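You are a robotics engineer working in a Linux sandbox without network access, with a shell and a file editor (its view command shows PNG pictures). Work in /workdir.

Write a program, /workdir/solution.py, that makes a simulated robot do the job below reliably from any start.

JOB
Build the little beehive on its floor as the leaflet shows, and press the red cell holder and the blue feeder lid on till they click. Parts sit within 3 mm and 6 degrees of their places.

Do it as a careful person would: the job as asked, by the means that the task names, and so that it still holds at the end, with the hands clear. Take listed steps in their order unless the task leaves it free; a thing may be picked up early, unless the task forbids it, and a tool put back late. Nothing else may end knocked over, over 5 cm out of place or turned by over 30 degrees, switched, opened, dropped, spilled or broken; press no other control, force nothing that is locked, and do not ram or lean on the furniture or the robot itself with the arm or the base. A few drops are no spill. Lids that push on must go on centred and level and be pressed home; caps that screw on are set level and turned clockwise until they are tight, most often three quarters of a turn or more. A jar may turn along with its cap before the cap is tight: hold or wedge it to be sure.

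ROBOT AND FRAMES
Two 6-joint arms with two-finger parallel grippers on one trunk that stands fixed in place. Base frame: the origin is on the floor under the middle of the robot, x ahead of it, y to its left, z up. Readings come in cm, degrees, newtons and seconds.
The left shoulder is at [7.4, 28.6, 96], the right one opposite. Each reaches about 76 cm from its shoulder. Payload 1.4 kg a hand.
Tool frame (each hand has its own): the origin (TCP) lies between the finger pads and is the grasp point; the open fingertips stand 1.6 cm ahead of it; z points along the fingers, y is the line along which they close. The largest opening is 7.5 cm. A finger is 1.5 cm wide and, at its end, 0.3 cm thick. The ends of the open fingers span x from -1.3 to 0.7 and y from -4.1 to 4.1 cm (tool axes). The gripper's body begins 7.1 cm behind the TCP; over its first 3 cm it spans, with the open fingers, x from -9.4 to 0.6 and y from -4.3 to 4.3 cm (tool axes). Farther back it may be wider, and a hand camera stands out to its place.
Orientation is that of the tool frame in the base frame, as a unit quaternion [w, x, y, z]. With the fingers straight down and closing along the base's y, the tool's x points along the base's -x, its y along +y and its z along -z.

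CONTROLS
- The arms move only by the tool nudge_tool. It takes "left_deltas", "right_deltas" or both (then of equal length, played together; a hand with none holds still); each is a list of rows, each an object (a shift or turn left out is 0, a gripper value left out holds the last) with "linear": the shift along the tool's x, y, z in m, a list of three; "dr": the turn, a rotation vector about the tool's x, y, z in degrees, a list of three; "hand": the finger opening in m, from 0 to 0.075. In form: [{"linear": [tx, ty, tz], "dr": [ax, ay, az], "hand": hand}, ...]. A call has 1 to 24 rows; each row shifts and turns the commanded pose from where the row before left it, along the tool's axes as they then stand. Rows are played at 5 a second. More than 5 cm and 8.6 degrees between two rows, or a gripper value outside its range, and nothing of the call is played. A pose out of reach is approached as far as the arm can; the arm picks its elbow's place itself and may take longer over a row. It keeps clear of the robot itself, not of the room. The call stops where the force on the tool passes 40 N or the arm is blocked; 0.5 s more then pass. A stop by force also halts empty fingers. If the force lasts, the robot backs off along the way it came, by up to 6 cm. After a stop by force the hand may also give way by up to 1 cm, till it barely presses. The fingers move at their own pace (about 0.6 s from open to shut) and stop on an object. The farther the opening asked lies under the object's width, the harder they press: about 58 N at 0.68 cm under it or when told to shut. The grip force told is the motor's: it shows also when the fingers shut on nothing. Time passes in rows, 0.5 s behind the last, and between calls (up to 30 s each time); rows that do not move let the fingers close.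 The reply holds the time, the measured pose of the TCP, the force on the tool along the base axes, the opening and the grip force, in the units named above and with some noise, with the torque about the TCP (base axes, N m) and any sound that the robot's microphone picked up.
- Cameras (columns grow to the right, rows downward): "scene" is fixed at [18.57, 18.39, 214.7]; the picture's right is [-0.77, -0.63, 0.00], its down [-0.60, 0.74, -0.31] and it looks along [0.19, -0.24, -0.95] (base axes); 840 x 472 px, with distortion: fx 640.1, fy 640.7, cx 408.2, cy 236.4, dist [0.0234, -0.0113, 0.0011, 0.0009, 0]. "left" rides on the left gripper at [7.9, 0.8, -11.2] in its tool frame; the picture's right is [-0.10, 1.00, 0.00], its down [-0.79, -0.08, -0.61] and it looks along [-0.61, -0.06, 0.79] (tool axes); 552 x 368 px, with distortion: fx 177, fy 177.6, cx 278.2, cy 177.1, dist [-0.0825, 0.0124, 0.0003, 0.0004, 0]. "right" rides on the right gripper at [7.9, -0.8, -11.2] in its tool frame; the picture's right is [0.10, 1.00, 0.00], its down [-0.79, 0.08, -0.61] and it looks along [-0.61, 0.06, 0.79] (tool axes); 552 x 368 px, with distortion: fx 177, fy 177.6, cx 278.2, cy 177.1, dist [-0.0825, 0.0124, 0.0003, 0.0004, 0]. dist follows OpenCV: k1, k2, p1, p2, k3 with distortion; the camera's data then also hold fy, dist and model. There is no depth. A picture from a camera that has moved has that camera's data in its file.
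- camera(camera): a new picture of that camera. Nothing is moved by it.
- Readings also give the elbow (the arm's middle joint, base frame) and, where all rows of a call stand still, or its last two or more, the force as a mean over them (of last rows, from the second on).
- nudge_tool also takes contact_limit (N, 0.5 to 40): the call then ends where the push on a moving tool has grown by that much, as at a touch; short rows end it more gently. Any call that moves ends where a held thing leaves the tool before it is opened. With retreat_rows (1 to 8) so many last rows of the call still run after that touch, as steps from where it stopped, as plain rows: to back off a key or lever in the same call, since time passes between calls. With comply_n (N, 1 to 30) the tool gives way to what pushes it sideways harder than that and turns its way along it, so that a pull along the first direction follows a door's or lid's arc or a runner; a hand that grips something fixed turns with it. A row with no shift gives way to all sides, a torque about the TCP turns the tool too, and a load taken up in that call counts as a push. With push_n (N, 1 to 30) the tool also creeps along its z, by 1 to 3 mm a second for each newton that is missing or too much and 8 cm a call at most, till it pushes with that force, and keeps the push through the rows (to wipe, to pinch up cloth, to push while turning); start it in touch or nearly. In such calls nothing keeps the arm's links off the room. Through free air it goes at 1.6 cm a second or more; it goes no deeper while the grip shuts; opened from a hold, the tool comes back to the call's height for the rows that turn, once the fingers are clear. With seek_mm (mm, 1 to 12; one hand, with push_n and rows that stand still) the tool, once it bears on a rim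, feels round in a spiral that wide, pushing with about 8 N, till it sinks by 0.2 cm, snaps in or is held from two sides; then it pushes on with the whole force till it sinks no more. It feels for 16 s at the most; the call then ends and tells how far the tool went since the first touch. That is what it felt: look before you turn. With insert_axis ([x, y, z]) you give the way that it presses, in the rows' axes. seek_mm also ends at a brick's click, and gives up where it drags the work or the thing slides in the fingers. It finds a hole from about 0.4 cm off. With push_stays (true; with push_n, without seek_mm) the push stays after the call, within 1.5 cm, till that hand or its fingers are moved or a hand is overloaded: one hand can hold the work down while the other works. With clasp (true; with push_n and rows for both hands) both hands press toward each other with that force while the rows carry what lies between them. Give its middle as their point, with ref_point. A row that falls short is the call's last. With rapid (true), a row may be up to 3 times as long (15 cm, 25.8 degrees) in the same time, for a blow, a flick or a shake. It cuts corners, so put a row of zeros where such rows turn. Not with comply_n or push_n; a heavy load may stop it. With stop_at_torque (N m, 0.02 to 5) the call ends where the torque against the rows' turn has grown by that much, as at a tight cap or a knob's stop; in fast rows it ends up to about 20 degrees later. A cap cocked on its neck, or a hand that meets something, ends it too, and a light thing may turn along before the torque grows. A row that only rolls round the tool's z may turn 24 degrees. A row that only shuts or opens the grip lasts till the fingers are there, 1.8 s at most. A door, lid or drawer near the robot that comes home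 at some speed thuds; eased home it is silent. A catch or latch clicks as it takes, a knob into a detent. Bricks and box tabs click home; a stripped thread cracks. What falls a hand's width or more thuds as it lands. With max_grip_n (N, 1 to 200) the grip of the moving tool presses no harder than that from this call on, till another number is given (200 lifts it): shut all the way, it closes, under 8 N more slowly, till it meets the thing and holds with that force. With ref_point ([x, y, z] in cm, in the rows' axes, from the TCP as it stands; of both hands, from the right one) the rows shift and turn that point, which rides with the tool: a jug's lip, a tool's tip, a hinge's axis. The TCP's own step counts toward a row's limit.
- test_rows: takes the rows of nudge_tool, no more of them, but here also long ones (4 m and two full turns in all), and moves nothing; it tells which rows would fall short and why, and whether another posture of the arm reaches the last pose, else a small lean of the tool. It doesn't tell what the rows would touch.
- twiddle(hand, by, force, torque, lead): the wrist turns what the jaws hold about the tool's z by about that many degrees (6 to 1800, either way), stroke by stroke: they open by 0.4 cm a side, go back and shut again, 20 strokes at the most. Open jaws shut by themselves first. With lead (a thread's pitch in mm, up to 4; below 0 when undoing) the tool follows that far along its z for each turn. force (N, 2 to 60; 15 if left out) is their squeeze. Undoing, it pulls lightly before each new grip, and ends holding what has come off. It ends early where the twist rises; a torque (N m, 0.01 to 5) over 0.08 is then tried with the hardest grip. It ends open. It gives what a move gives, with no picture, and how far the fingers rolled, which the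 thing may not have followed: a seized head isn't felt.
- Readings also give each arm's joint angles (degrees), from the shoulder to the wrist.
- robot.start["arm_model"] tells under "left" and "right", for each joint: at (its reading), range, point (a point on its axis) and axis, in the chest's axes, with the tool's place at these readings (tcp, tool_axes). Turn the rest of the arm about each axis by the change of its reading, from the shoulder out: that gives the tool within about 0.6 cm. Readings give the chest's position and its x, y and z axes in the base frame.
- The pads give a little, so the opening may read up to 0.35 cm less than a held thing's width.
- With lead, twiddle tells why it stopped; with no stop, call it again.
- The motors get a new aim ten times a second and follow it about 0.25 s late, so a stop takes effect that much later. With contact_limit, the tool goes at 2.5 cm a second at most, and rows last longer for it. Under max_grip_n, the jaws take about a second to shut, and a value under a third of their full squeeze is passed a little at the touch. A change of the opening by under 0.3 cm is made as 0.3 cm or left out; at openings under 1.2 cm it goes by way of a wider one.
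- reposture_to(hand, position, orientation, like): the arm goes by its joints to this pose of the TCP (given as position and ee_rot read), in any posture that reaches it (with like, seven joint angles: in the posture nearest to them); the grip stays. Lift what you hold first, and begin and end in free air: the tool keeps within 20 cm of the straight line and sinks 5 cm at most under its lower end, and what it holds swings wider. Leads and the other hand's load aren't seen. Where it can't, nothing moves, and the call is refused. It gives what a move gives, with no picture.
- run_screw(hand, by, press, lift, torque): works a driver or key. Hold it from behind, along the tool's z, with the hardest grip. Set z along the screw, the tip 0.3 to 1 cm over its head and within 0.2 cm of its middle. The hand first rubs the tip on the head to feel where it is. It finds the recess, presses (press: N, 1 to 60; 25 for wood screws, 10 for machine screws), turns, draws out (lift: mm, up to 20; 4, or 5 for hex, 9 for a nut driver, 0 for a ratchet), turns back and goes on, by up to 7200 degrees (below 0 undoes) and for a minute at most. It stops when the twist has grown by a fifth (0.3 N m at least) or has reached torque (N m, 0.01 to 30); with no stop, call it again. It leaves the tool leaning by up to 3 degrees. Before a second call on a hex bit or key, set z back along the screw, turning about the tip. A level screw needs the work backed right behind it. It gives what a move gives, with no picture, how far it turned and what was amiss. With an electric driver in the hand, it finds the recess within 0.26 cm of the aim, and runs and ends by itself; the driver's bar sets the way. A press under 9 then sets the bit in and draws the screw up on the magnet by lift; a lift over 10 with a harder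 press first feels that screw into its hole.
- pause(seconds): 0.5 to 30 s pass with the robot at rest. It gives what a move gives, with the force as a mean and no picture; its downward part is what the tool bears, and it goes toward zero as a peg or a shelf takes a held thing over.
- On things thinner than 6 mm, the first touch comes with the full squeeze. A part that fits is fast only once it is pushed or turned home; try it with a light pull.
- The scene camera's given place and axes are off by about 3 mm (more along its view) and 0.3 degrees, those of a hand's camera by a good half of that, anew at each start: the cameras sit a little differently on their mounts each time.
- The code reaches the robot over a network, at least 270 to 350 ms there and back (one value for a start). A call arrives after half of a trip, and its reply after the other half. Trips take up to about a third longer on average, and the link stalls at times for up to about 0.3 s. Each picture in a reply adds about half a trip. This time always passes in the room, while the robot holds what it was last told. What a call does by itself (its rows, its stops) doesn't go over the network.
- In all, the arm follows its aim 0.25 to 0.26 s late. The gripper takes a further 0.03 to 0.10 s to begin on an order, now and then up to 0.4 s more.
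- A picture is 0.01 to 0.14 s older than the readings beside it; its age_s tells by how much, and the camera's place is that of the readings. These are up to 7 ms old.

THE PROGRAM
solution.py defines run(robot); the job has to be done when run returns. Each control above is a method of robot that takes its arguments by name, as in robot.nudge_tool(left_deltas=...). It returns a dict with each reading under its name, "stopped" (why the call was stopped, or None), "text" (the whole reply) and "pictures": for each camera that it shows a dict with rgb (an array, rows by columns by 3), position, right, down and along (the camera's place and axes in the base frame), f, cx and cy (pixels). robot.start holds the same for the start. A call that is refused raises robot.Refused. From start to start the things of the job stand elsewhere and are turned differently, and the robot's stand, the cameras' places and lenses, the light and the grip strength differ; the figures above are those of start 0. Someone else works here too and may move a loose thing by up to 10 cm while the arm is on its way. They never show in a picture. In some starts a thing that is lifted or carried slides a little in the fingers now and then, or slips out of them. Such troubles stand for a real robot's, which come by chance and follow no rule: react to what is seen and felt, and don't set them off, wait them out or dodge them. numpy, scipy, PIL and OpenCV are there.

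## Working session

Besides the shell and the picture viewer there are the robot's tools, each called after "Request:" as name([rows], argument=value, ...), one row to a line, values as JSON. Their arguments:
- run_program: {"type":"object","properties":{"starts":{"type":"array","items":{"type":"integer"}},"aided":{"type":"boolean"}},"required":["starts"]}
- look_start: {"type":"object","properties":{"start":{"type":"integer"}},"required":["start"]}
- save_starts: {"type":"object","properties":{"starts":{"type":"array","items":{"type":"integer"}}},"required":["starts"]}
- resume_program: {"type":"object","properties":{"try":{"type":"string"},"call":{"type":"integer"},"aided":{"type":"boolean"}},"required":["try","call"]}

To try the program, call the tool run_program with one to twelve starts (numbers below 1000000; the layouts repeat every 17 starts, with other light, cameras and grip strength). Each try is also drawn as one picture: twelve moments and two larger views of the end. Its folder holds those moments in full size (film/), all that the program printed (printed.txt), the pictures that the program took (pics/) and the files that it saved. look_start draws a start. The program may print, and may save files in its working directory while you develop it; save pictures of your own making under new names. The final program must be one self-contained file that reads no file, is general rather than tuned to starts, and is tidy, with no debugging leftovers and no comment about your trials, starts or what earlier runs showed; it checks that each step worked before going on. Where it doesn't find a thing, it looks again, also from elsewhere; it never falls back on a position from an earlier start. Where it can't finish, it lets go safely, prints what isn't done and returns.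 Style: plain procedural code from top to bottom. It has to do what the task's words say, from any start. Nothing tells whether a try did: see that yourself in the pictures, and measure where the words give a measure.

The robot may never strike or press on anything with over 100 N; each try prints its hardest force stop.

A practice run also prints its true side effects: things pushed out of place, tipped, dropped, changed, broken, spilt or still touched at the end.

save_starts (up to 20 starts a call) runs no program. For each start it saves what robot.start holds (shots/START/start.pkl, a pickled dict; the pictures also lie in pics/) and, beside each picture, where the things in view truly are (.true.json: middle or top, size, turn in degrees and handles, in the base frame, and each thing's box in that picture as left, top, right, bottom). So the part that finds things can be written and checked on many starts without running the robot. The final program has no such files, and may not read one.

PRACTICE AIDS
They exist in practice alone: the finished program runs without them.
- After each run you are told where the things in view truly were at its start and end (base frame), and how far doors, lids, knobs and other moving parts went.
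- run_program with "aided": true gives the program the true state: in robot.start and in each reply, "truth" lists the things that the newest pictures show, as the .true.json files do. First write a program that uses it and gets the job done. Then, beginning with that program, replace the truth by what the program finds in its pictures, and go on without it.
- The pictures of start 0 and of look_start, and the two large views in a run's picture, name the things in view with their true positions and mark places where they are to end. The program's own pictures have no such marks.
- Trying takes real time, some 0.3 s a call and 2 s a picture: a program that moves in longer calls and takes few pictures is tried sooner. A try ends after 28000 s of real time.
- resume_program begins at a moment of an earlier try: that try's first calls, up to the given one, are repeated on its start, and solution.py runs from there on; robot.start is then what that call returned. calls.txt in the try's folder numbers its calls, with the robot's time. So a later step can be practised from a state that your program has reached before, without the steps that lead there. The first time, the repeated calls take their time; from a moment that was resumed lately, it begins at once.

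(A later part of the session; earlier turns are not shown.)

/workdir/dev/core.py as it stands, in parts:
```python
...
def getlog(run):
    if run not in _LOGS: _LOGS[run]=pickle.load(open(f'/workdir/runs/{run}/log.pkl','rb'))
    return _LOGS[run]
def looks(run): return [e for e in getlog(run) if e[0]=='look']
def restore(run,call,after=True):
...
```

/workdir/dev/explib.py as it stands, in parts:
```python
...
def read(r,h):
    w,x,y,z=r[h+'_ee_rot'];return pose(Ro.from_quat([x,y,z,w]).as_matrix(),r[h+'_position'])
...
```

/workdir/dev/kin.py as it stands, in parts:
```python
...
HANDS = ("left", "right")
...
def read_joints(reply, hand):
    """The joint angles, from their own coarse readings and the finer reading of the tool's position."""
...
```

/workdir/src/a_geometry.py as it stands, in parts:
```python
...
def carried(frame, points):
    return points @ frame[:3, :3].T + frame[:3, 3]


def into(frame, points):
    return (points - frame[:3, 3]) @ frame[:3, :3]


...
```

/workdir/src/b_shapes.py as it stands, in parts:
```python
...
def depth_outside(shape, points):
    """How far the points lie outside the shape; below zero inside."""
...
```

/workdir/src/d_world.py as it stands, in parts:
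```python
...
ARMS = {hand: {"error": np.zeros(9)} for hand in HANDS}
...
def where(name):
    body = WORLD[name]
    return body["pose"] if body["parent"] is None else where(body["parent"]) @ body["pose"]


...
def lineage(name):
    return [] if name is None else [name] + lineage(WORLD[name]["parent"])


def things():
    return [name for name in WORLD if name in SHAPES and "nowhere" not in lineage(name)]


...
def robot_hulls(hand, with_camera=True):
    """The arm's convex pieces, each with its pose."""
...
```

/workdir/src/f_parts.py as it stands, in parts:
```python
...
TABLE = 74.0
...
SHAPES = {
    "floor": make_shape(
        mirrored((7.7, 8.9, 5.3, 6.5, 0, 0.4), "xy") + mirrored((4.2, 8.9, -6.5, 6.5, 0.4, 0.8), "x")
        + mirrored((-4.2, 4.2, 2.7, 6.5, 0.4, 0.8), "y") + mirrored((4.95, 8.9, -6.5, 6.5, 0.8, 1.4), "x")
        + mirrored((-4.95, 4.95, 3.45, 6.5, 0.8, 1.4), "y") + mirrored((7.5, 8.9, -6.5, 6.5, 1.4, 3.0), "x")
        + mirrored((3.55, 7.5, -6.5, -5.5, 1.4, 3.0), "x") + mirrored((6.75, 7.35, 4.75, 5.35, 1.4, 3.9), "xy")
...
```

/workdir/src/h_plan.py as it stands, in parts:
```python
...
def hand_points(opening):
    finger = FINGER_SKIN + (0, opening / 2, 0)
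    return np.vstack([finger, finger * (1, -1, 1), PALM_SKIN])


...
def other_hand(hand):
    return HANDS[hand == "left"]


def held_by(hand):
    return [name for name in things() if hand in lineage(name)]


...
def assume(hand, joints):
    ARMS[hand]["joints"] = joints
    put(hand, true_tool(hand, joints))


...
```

View /workdir/v/s.png

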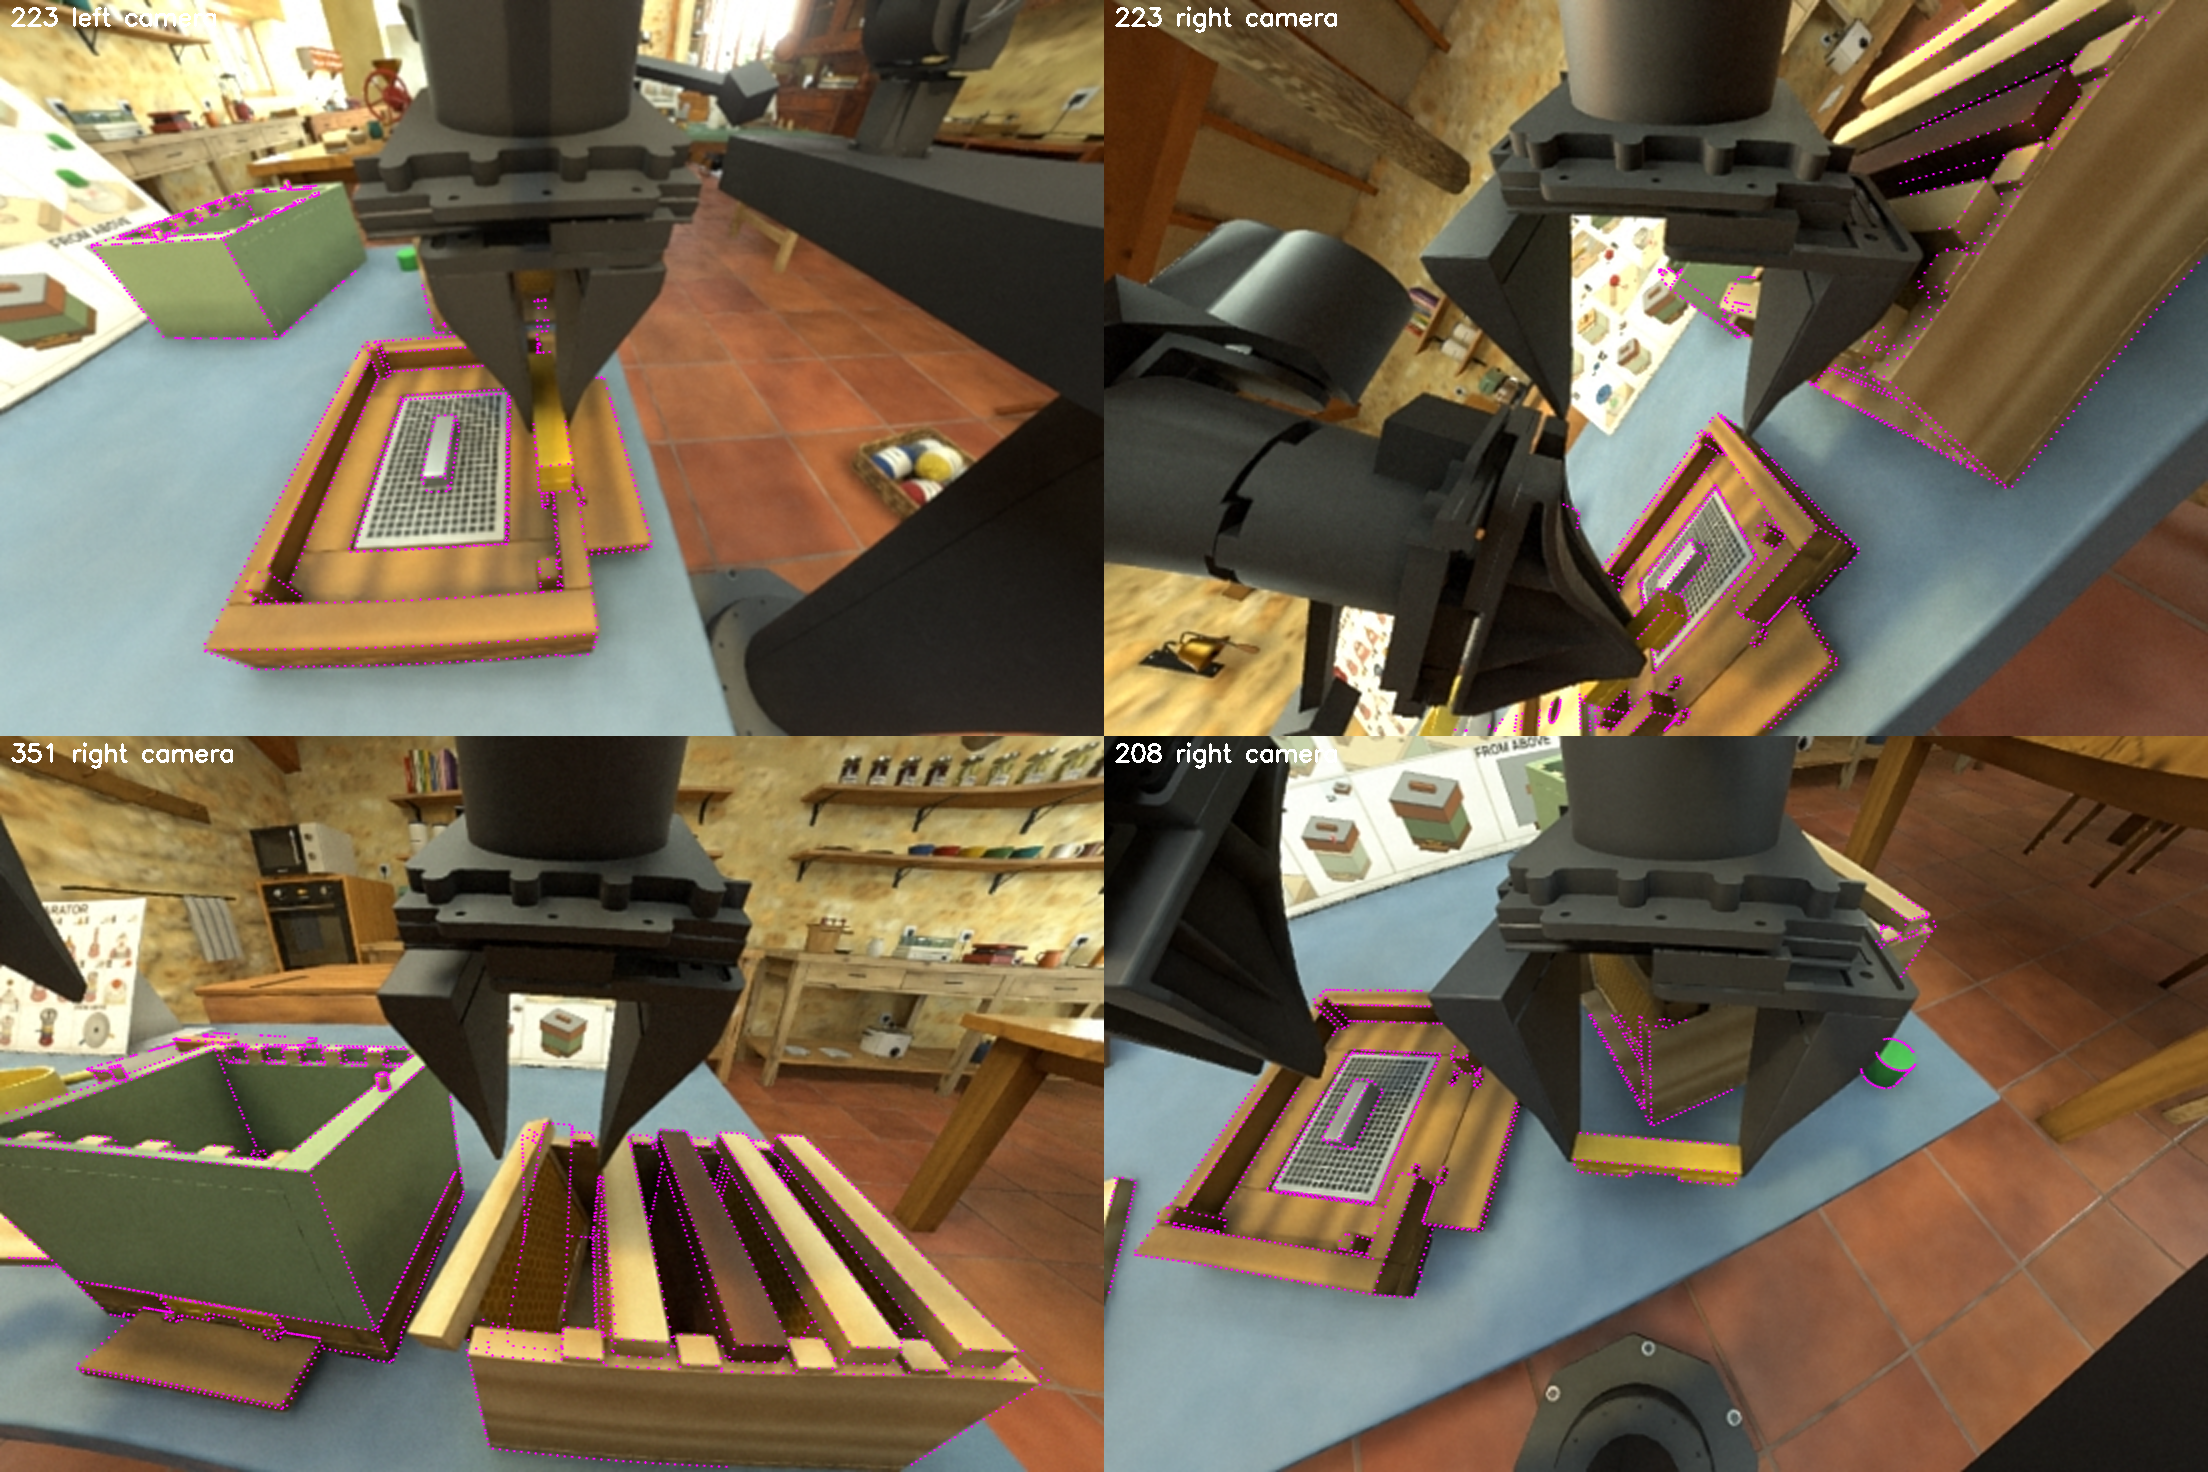

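```bash
cd /workdir/dev && cat > blk.py <<'EOF'
from core import *
import re
for run in sys.argv[1:]:
    T=open(f'/workdir/runs/{run}/trace.txt').read().split('\n')
    for l in T:
        m=re.match(r'\[(\d+) .*TROUBLE the (left|right) (hand is blocked|arm was hindered)',l)
        if not m: continue
        c=int(m.group(1));h=m.group(2)
        lk=[e for e in looks(run) if e[1]<=c]
        if not lk: continue
        try: V,e=restore(run,lk[-1][1])
        except Exception as ex: print(run,c,'??',ex);continue
        r=[x for x in getlog(run) if x[0]=='call' and x[1]<=c]
        if not r: continue
        r=r[-1][3]
        for hh in HANDS: ARMS[hh]['opening']=r[hh+'_opening'];assume(hh,read_joints(r,hh))
        P=hand_points(ARMS[h]['opening']);W=carried(where(h),P);out=[]
        for n in things():
            if h in lineage(n): continue
            d=depth_outside(SHAPES[n],into(where(n),W));out.append((d.min(),n,P[d.argmin()]))
        o=other_hand(h)
        d=np.min([(into(f,W)@hl['planes'][:,:3].T+hl['planes'][:,3]).max(1) for hl,f in robot_hulls(o)],0);out.append((d.min(),'ARM',P[d.argmin()]))
        out.append((W[:,2].min()-TABLE,'table',P[W[:,2].argmin()]))
        out.sort(key=lambda x:x[0])
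        print(run,c,m.group(3)[:10],h,held_by(h),np.round(ARMS[h]['joints']),'F',r[h+'_contact_force'],' '.join(f'{n}:{d:.2f}{np.round(p,1)}' for d,n,p in out[:2]))
EOF
python blk.py 014_start{1,2,3,8,9,11,15,16}
```

```text
014_start1 91 hand is bl right [] [ 20.  79.  18.  86. -15. -80.] F [-1.1, -0.2, 1.7] floor:2.30[ 0.6 -1.9  1.6] box:4.77[ 10.2   0.7 -10. ]
014_start1 104 arm was hi right [] [ 19.  76.  24.  87. -15. -81.] F [-0.4, -0.3, -0.5] floor:1.55[ 0.6 -2.1  1.6] box:4.51[ 10.2  -2.2 -10. ]
014_start1 117 arm was hi right [] [ 19.  75.  24.  85. -15. -81.] F [1.2, 1.1, 0.2] floor:1.71[ 0.6 -2.1  1.6] box:4.63[ 10.2  -2.2 -10. ]
014_start1 134 hand is bl right [] [ 21.  79.  19.  84. -16. -81.] F [1.9, 1.7, 6.9] floor:0.76[ 0.6 -1.9  1.6] box:3.23[ 10.2   0.7 -10. ]
014_start1 148 arm was hi right [] [ 19.  76.  25.  86. -15. -81.] F [3.0, 1.6, 0.6] floor:0.33[ 0.6 -2.1  1.6] box:3.27[ 10.2  -2.2 -10. ]
014_start1 166 hand is bl right [] [ 20.  79.  20.  86. -15. -79.] F [-3.1, 0.7, 0.8] floor:0.22[ 0.6 -2.1  1.6] box:2.90[ 10.2  -2.2 -10. ]
014_start1 169 arm was hi right [] [-15. -32. 114.  78.  -1.  -0.] F [-0.6, -0.1, -2.5] frame 4:23.73[-0.4  2.1  1.6] frame 3:23.80[-0.4  2.1  1.6]
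014_start2 211 hand is bl right ['block'] [ 18.  23. 126.  34.  -5.  47.] F [-0.8, -0.3, 22.6] frame 3:-0.03[-5.4 -3.4 -4.6] stand:0.39[-4.7 -3.4 -3.8]
014_start2 961 hand is bl right ['block'] [ 37.  42.  87.  50.   3. -39.] F [1.7, -3.1, 9.7] ARM:0.64[-9.4  4.3 -6.4] floor:2.01[ 0.2 -3.4  1.6]
014_start3 514 hand is bl right ['dummy'] [42. 38. 65. 74.  3. 43.] F [-0.9, -1.3, 4.2] box:4.90[0.6 1.  1.6] frame 4:5.69[ 0.6 -1.   1.6]
014_start8 226 hand is bl left ['block'] [-44.  56.  63.  54.   9.  40.] F [-1.8, 8.3, 1.5] ARM:0.66[-9.4  2.6 -6.4] floor:2.37[ 0.6 -0.5  1.6]
014_start8 354 hand is bl right [] [ 14.  19. 116.  18.   2.  10.] F [1.6, 0.3, 2.6] frame 2:0.39[ 0.6 -2.2  1.1] frame 1:0.83[ 0.6 -2.   1.6]
014_start8 374 hand is bl right [] [  8.  15. 122.  14.  -4.   9.] F [-3.6, -0.8, 13.3] frame 2:-0.10[ 0.6 -1.8  1.6] frame 1:0.58[ 0.6 -1.6  1.6]
014_start8 909 hand is bl left [] [-16.  75.  29.  44. -52. -52.] F [-5.6, 1.1, 1.2] roof:2.20[0.6 3.6 1.6] table:6.72[ 10.2  -2.2 -10. ]
014_start9 195 hand is bl left ['block'] [-44.  68.  41.  58.  10.  35.] F [-2.7, 2.3, 4.2] ARM:0.70[-9.4 -0.9 -8.6] floor:1.98[ 0.6 -0.8  1.6]
014_start9 414 ?? 410
014_start11 188 arm was hi right ['block'] [ 36.  42.  93.  52.  15. -57.] F [0.7, 0.2, -0.3] ARM:2.25[ -9.4  -0.6 -10.1] floor:3.67[-1.5  0.6  0.2]
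014_start11 544 hand is bl right ['dummy'] [30. 25. 93. 32. 16. 24.] F [-0.1, -0.4, 8.6] box:2.67[0.6 1.  1.6] frame 4:3.51[ 0.6 -1.   1.6]
014_start11 579 hand is bl right ['dummy'] [29. 29. 85. 40. 13. 22.] F [-2.1, -0.7, 12.2] box:2.40[0.6 1.  1.6] frame 4:3.23[ 0.6 -1.   1.6]
014_start11 616 hand is bl right ['dummy'] [27. 38. 69. 54. 11. 24.] F [-2.9, -0.5, 7.1] box:3.29[0.6 1.  1.6] frame 4:3.53[ 0.6 -1.   1.6]
014_start11 642 hand is bl right ['dummy'] [26. 55. 27. 82.  6. 21.] F [1.2, 1.1, -0.6] ARM:6.59[ 10.2   2.2 -13.6] box:8.59[0.6 0.8 1.6]
014_start11 671 hand is bl right ['dummy'] [25. 58. 29. 82.  4. 20.] F [0.2, 1.5, -0.4] box:5.66[0.6 0.8 1.6] frame 4:6.02[ 0.6 -1.   1.6]
014_start11 702 hand is bl right ['dummy'] [  43.   46.   54.   85.   16. -117.] F [1.7, 1.5, 0.7] ARM:2.11[-2.7 -4.3 -6.4] box:5.98[ 0.6 -1.   1.6]
014_start15 226 hand is bl right ['box'] [ 29.  17. 116.  12.  17.  24.] F [-4.0, -2.8, 0.5] ARM:6.80[ -2.6   3.  -19. ] floor:7.77[0.6 0.9 1.6]
014_start16 344 hand is bl right ['block'] [ 30.  31. 118.   4.  15.  25.] F [-1.2, 0.3, 13.2] floor:1.05[ 0.6 -0.7  1.6] grille:1.91[0.6 0.7 1.6]
014_start16 398 hand is bl right ['block'] [ 33.  29. 119.  12.  21.  35.] F [-1.5, -4.3, 6.1] floor:0.97[0.6 0.5 1.6] table:2.45[0.6 0.7 1.6]
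014_start16 492 hand is bl right ['block'] [ 34.  27. 119.   8.  24.  37.] F [-0.6, -0.2, 0.5] floor:2.39[0.6 0.7 1.6] grille:3.18[0.6 0.7 1.6]
014_start16 601 hand is bl right ['block'] [ 33.  32. 116.   6.  21.  35.] F [-5.5, -1.1, 13.6] floor:1.04[0.6 0.7 1.6] grille:1.84[0.6 0.7 1.6]
```

```bash
cd /workdir; wc -l src/*.py dev/*.py; cat mk.sh; cat src/a_geometry.py src/b_shapes.py src/c_arm.py src/d_world.py
```

```text
    79 src/a_geometry.py
   111 src/b_shapes.py
    74 src/c_arm.py
   110 src/d_world.py
   148 src/e_fit.py
    98 src/f_parts.py
   224 src/g_find.py
   338 src/h_plan.py
   210 src/i_move.py
   188 src/j_look.py
   250 src/k_job.py
    12 dev/al.py
    56 dev/ba.py
    25 dev/blk.py
    27 dev/col.py
    71 dev/core.py
    76 dev/df.py
    29 dev/dims.py
    18 dev/e1.py
    19 dev/e10.py
    32 dev/e2.py
    26 dev/e3.py
    35 dev/e4.py
    46 dev/e5.py
    12 dev/e6.py
    24 dev/e7.py
     7 dev/e8.py
    16 dev/e9.py
    39 dev/explib.py
    30 dev/fing.py
    16 dev/fr.py
    88 dev/hook.py
   152 dev/kin.py
    18 dev/kin0.py
    41 dev/mock.py
    27 dev/rect.py
    24 dev/rv.py
     8 dev/sheet.py
     9 dev/show.py
    13 dev/t.py
    32 dev/tf.py
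    28 dev/tp.py
  2886 total
#!/bin/bash
cd /workdir; if [ "$1" = final ]; then cat src/*.py > solution.py; else cat src/*.py dev/hook.py $1 > solution.py; fi; python -c "import ast;ast.parse(open('solution.py').read())"; wc -l solution.py
"""Builds the little beehive as its leaflet shows.

Every part has a shape model whose edges are fitted to the cameras' pictures. The fits tell where the parts are, where
the hands truly are and how a part sits in the fingers; the hands are steered by them. Lengths are in cm, angles in
degrees, poses are 4 x 4 matrices, and a part's origin is the middle of its underside.
"""
import itertools

import cv2
import numpy as np
from scipy.ndimage import binary_fill_holes
from scipy.spatial import ConvexHull
from scipy.spatial.transform import Rotation

# ---------------------------------------------------------------------------------------------------------- geometry

UP = np.array([0.0, 0.0, 1.0])


def pose(place=(0, 0, 0), axes=np.eye(3)):
    out = np.eye(4)
    out[:3, :3], out[:3, 3] = axes, place
    return out


def turned(x=0.0, y=0.0, z=0.0):
    """The pose that turns by the rotation vector (x, y, z)."""
    return pose(axes=cv2.Rodrigues(np.radians([float(x), float(y), float(z)]))[0])


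def shifted(x=0.0, y=0.0, z=0.0):
    return pose((x, y, z))


def stepped(step):
    """The pose of a step: three shifts and a rotation vector."""
    return shifted(*step[:3]) @ turned(*step[3:])


def inverse(frame):
    return pose(-frame[:3, :3].T @ frame[:3, 3], frame[:3, :3].T)


def step_between(first, second):
    """The step, in the first pose's axes, that leads to the second."""
    change = inverse(first) @ second
    return np.r_[change[:3, 3], Rotation.from_matrix(change[:3, :3]).as_rotvec(degrees=True)]


def between(first, second, share):
    return first @ stepped(step_between(first, second) * share)


def carried(frame, points):
    return points @ frame[:3, :3].T + frame[:3, 3]


def into(frame, points):
    return (points - frame[:3, 3]) @ frame[:3, :3]


def length(vectors):
    return np.sqrt(np.sum(np.square(vectors), axis=-1))


def unit(vectors):
    return vectors / (length(vectors)[..., None] + 1e-12)


def yaw_of(frame):
    return np.degrees(np.arctan2(frame[1, 0] - frame[0, 1], frame[0, 0] + frame[1, 1]))


def tilt_of(frame):
    return np.degrees(np.arccos(np.clip(frame[2, 2], -1, 1)))


def wrapped(angle, period=360.0):
    return (angle + period / 2) % period - period / 2


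# ------------------------------------------------------------------------------------------------------------ shapes
# A box is (x from, x to, y from, y to, z from, z to); a tube is (x, y, inner radius, outer radius, z from, z to).

def mirrored(box, axes):
    """The box and its mirror images in x, y or both."""
    boxes = [tuple(box)]
    if "x" in axes:
        boxes += [(-b[1], -b[0]) + b[2:] for b in boxes]
    if "y" in axes:
        boxes += [b[:2] + (-b[3], -b[2]) + b[4:] for b in boxes]
    return boxes


def depth_outside(shape, points):
    """How far the points lie outside the shape; below zero inside."""
    depth = np.full(len(points), np.inf)
    for box in shape["boxes"]:
        over = np.maximum(box[0::2] - points, points - box[1::2])
        depth = np.minimum(depth, length(np.maximum(over, 0)) + np.minimum(over.max(axis=1), 0))
    for x, y, inner, outer, low, high in shape["tubes"]:
        radius = np.hypot(points[:, 0] - x, points[:, 1] - y)
        across = np.maximum(radius - outer, inner - radius) if inner else radius - outer
        over = np.c_[across, np.maximum(low - points[:, 2], points[:, 2] - high)]
        depth = np.minimum(depth, length(np.maximum(over, 0)) + np.minimum(over.max(axis=1), 0))
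    return depth


def circle(x, y, radius, z, spacing):
    angles = np.linspace(0, 2 * np.pi, max(12, int(2 * np.pi * radius / spacing)), endpoint=False)
    outward = np.c_[np.cos(angles), np.sin(angles), 0 * angles]
    return np.array([x, y, z]) + radius * outward, np.cross(UP, outward), outward


def make_shape(boxes=(), tubes=(), holes=(), spacing=0.3):
    """A shape with points along its creases. Holes (x, y, radius, z) only add their rims."""
    shape = {"boxes": np.array(boxes, float).reshape(-1, 6), "tubes": np.array(tubes, float).reshape(-1, 6)}
    lines = []
    for box, axis, i, j in itertools.product(shape["boxes"], range(3), (0, 1), (0, 1)):
        first, second = (axis + 1) % 3, (axis + 2) % 3
        low, high = box[2 * axis:2 * axis + 2]
        count = max(1, int((high - low) / spacing))
        points = np.zeros((count, 3))
        points[:, axis] = low + (np.arange(count) + 0.5) * (high - low) / count
        points[:, first], points[:, second] = box[2 * first + i], box[2 * second + j]
        lines.append([points] + [np.tile(np.eye(3)[k], (count, 1)) for k in (axis, first)])
    for x, y, inner, outer, low, high in shape["tubes"]:
        lines += [circle(x, y, radius, z, spacing / 2) for radius in (inner, outer) if radius for z in (low, high)]
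    points, along, across = (np.vstack(column) for column in zip(*lines))
    third = np.cross(along, across)
    filled = sum(depth_outside(shape, points + 0.02 * (i * across + j * third)) < 0 for i in (-1, 1) for j in (-1, 1))
    keep = np.flatnonzero(filled % 2 == 1)
    keep = keep[np.unique(np.round(np.c_[points, along][keep], 2), axis=0, return_index=True)[1]]
    rims = [circle(*hole, spacing / 2) for hole in holes]
    shape["points"] = np.vstack([points[keep]] + [rim[0] for rim in rims])
    shape["along"] = np.vstack([along[keep]] + [rim[1] for rim in rims])
    shape["low"], shape["high"] = shape["points"].min(axis=0), shape["points"].max(axis=0)
    return shape


def outline_of(shape, eye):
    """Points on the shape's edges as seen from eye, with the edges' directions."""
    points, along = [shape["points"]], [shape["along"]]
    for x, y, _, radius, low, high in shape["tubes"]:
        bearing = np.arctan2(eye[1] - y, eye[0] - x)
        spread = np.arccos(radius / max(np.hypot(eye[0] - x, eye[1] - y), radius))
        heights = np.arange(low + 0.1, high - 0.05, 0.15)
        for angle in (bearing - spread, bearing + spread):
            points.append(np.array([x + radius * np.cos(angle), y + radius * np.sin(angle), 0]) + np.outer(heights, UP))
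            along.append(np.tile(UP, (len(heights), 1)))
    return np.vstack(points), np.vstack(along)


def slab(eye, rays, low, high):
    """Where the rays enter and leave the space between low and high, as shares of their length."""
    first, second = (low - eye) / rays, (high - eye) / rays
    return np.minimum(first, second), np.maximum(first, second)


def within_radius(eye, rays, radius):
    """Where the rays enter and leave an upright cylinder round the origin."""
    square, cross = np.sum(rays[:, :2] ** 2, axis=1), rays[:, :2] @ eye[:2]
    root = cross ** 2 - square * (eye[:2] @ eye[:2] - radius ** 2)
    half = np.where(root > 0, np.sqrt(np.abs(root)), -1e9)
    return (-cross - half) / square, (-cross + half) / square


def first_hit(shape, eye, points, grown=0.0):
    """The share of the way from eye to each point at which the shape, grown a little, is met; inf for none."""
    rays = points - eye
    rays = np.where(np.abs(rays) < 1e-9, 1e-9, rays)
    hit = np.full(len(points), np.inf)
    enter, leave = slab(eye, rays, shape["low"] - abs(grown), shape["high"] + abs(grown))
    near = np.flatnonzero(enter.max(axis=1) < leave.min(axis=1))
    rays = rays[near]
    spans = []
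    for box in shape["boxes"]:
        enter, leave = slab(eye, rays, box[0::2] - grown, box[1::2] + grown)
        spans.append((enter.max(axis=1), leave.min(axis=1)))
    for x, y, inner, outer, low, high in shape["tubes"]:
        top, bottom = slab(eye[2], rays[:, 2], low - grown, high + grown)
        enter, leave = within_radius(eye - (x, y, 0), rays, outer + grown)
        enter, leave = np.maximum(enter, top), np.minimum(leave, bottom)
        if inner:
            hollow_from, hollow_to = within_radius(eye - (x, y, 0), rays, inner - grown)
            enter = np.where((hollow_from < enter) & (enter < hollow_to), hollow_to, enter)
        spans.append((enter, leave))
    for enter, leave in spans:
        hit[near] = np.minimum(hit[near], np.where((enter < leave) & (enter > 0), enter, np.inf))
    return hit


# --------------------------------------------------------------------------------------------------------------- arms
# Joint angles are counted here as: swing, shoulder, elbow, wrist pitch, wrist yaw, roll; the same way on both arms.

HANDS = ("left", "right")
ARM_FOOT = {"left": np.array([6.0, 30.0, 96.0]), "right": np.array([6.0, -30.0, 96.0])}
LINKS = np.array([[0, 0, 0], [2, 0, 0], [0, 0, 26.4], [-6, 0, 24.5], [0, 0, 7.4], [0, 0, 0], [4.4, 0, 16.63]])
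JOINT_AXES = np.eye(3)[[2, 1, 1, 1, 0, 2]]
JOINT_LOW = np.array([-140.0, -88.0, 14.0, -88.0, -88.0, -118.0])
JOINT_HIGH = np.array([140.0, 118.0, 175.0, 88.0, 88.0, 118.0])


def joint_frames(hand, joints):
    """The frames of the six joints and, last, of the tool."""
    frames = [pose(ARM_FOOT[hand])]
    for link, axis, angle in zip(LINKS, JOINT_AXES, joints):
        frames.append(frames[-1] @ shifted(*link) @ turned(*axis * angle))
    return frames[1:] + [frames[-1] @ shifted(*LINKS[6])]


def tool_at(hand, joints):
    return joint_frames(hand, joints)[6]


def joints_for(hand, tools):
    """The joint angles for one tool pose or a stack of them; out of reach, the elbow's angle falls under its range."""
    axes = tools[..., :3, :3]
    wrist = tools[..., :3, 3] - axes @ LINKS[6] - ARM_FOOT[hand]
    swing = np.arctan2(wrist[..., 1], wrist[..., 0])
    cos, sin = np.cos(swing)[..., None], np.sin(swing)[..., None]
    outward, sideways = cos * axes[..., 0, :] + sin * axes[..., 1, :], cos * axes[..., 1, :] - sin * axes[..., 0, :]
    pitch = np.arctan2(outward[..., 2], axes[..., 2, 2]) % (2 * np.pi)
    out = length(wrist[..., :2]) - LINKS[1, 0] - LINKS[4, 2] * np.sin(pitch)
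    up = wrist[..., 2] - LINKS[4, 2] * np.cos(pitch)
    upper, fore = length(LINKS[2:4])
    cos_bend = (out ** 2 + up ** 2 - upper ** 2 - fore ** 2) / (2 * upper * fore)
    bend = np.arccos(np.clip(cos_bend, -1, 1)) - np.maximum(cos_bend - 1, 0)
    shoulder = np.arctan2(out, up) - np.arctan2(fore * np.sin(bend), upper + fore * np.cos(bend))
    elbow = bend - np.arctan2(LINKS[3, 0], LINKS[3, 2])
    yaw, roll = np.arcsin(np.clip(-sideways[..., 2], -1, 1)), np.arctan2(sideways[..., 0], sideways[..., 1])
    return np.degrees(np.stack([swing, shoulder, elbow, pitch - shoulder - elbow, yaw, roll], axis=-1))


def jacobian(hand, joints):
    """The tool's shift and turn, in the base's axes, for a degree of each joint."""
    frames = joint_frames(hand, joints)
    axes = np.array([frame[:3, :3] @ axis for frame, axis in zip(frames, JOINT_AXES)])
    levers = frames[6][:3, 3] - np.array([frame[:3, 3] for frame in frames[:6]])
    return np.vstack([np.radians(np.cross(axes, levers)).T, axes.T])


def read_tool(reply, hand):
    return pose(reply[hand + "_position"], Rotation.from_quat(np.roll(reply[hand + "_ee_rot"], -1)).as_matrix())


def read_joints(reply, hand):
    """The joint angles, from their own coarse readings and the finer reading of the tool's position."""
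    side = 1 if hand == "right" else -1
    joints = (np.delete(reply[hand + "_joint angles"], 2) - [0, 0, 0, 0, 90, 0]) * [side, 1, 1, 1, side, side]
    chest = pose(reply["chest position"], np.transpose(reply["chest axes"])) @ shifted(z=-ARM_FOOT[hand][2])
    missing = into(chest, np.array(reply[hand + "_position"])) - tool_at(hand, joints)[:3, 3]
    rates = jacobian(hand, joints)[:3]
    return joints + rates.T @ np.linalg.solve(rates @ rates.T + 0.03 * np.eye(3), missing)


def row_between(first, second):
    step = step_between(first, second)
    return {"linear": (step[:3] / 100).tolist(), "dr": step[3:].tolist()}


def tool_pose(place, heading=0.0, pitch=0.0, roll=0.0):
    """The tool with its fingers down, then pitched toward the heading and rolled about the fingers."""
    return shifted(*place) @ turned(z=heading) @ turned(y=180 - pitch) @ turned(z=roll)


# -------------------------------------------------------------------------------------------------------------- world
# WORLD holds what the program believes: each body's pose, relative to its parent where it has one. A held part is a
# child of its hand, a part that is built in is a child of the part that carries it, and a thing that has yet to be
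# found is a child of "nowhere".

WORLD = {"nowhere": {"parent": None, "pose": np.eye(4)}}
ARMS = {hand: {"error": np.zeros(9)} for hand in HANDS}
RANDOM = np.random.default_rng(0)


class Trouble(Exception):
    """A step has not worked."""


def where(name):
    body = WORLD[name]
    return body["pose"] if body["parent"] is None else where(body["parent"]) @ body["pose"]


def put(name, frame, parent=None):
    WORLD[name] = {"parent": parent, "pose": frame if parent is None else inverse(where(parent)) @ frame}


def forget(name):
    put(name, where(name), "nowhere")


def lineage(name):
    return [] if name is None else [name] + lineage(WORLD[name]["parent"])


def things():
    return [name for name in WORLD if name in SHAPES and "nowhere" not in lineage(name)]


def loose_things():
    return [name for name in things() if WORLD[name]["parent"] is None and name != "floor"]


def true_tool(hand, joints):
    """Where the tool truly is at these readings. An arm's error is six joint angles and a shift."""
    error = ARMS[hand]["error"]
    return shifted(*error[6:]) @ tool_at(hand, joints + error[:6])


def joints_to_read(hand, tool):
    error = ARMS[hand]["error"]
    return joints_for(hand, shifted(*-error[6:]) @ tool) - error[:6]


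def corners(x, y, z):
    return np.array(list(itertools.product(x, y, z)), float)


def make_hull(points):
    hull = ConvexHull(points)
    return {"corners": points[hull.vertices], "planes": np.unique(np.round(hull.equations, 4), axis=0),
            "faces": points[hull.simplices]}


# The hand in the tool's axes; a finger as it stands on the side of +y with the grip shut.
FINGER_NECK = corners((-2.6, 0.65), (0, 0.58), (-1.2,))
FINGER_HULLS = [make_hull(np.vstack([corners((-0.35, 0.65), (0, 0.2), (1.6,)), FINGER_NECK])),
                make_hull(np.vstack([FINGER_NECK, corners((-6.0, 0.65), (0, 2.3), (-5.4,)),
                                     corners((-7.5, 0.65), (0, 2.3), (-7.2,))]))]
PALM_HULLS = [make_hull(corners((-9.4, 0.65), (-4.3, 4.3), (-10.1, -6.4))),
              make_hull(corners((-7.4, -1.4), (-3.0, 3.0), (-19.0, -10.1)))]
CAMERA_HULLS = [make_hull(corners((6.8, 10.2), (-2.2, 2.2), (-13.6, -10.0))),
                make_hull(corners((-1.4, 8.0), (-1.2, 1.2), (-14.5, -12.0)))]
LINK_HULLS = {1: make_hull(corners((-4.5, 4.5), (-5.0, 5.0), (-4.0, 31.0))),
              2: make_hull(corners((-9.5, -2.0), (-4.0, 4.0), (-4.0, 28.0))),
              3: make_hull(corners((-8.5, 3.5), (-3.5, 3.5), (-3.0, 10.5)))}


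def robot_hulls(hand, with_camera=True):
    """The arm's convex pieces, each with its pose."""
    tool, half = where(hand), ARMS[hand]["opening"] / 2
    frames = joint_frames(hand, ARMS[hand]["joints"])
    pieces = [(hull, frames[index]) for index, hull in LINK_HULLS.items()]
    pieces += [(hull, tool) for hull in PALM_HULLS + (CAMERA_HULLS if with_camera else [])]
    return pieces + [(hull, tool @ np.diag([1, side, 1, 1]) @ shifted(y=half))
                     for hull in FINGER_HULLS for side in (-1, 1)]


def hull_hides(hull, eye, points, grown):
    normals, offsets = hull["planes"][:, :3], hull["planes"][:, 3] - grown
    rates = (points - eye) @ normals.T
    shares = -(normals @ eye + offsets) / np.where(np.abs(rates) < 1e-9, 1e-9, rates)
    return np.where(rates < 0, shares, 0).max(axis=1) < np.minimum(np.where(rates >= 0, shares, 1).min(axis=1), 1)


def robot_hides(camera, points):
    eye = where(camera)[:3, 3]
    hidden = np.zeros(len(points), bool)
    for hand in HANDS:
        own = hand in lineage(camera)
        for hull, frame in robot_hulls(hand, with_camera=not own):
            hidden |= hull_hides(hull, into(frame, eye), into(frame, points), 0.15 if own else 0.4)
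    return hidden


def things_hide(camera, points, names):
    eye = where(camera)[:3, 3]
    hidden = np.zeros(len(points), bool)
    for name in names:
        frame = where(name)
        hidden |= first_hit(SHAPES[name], into(frame, eye), into(frame, points), -0.02) < 1
    return hidden
```

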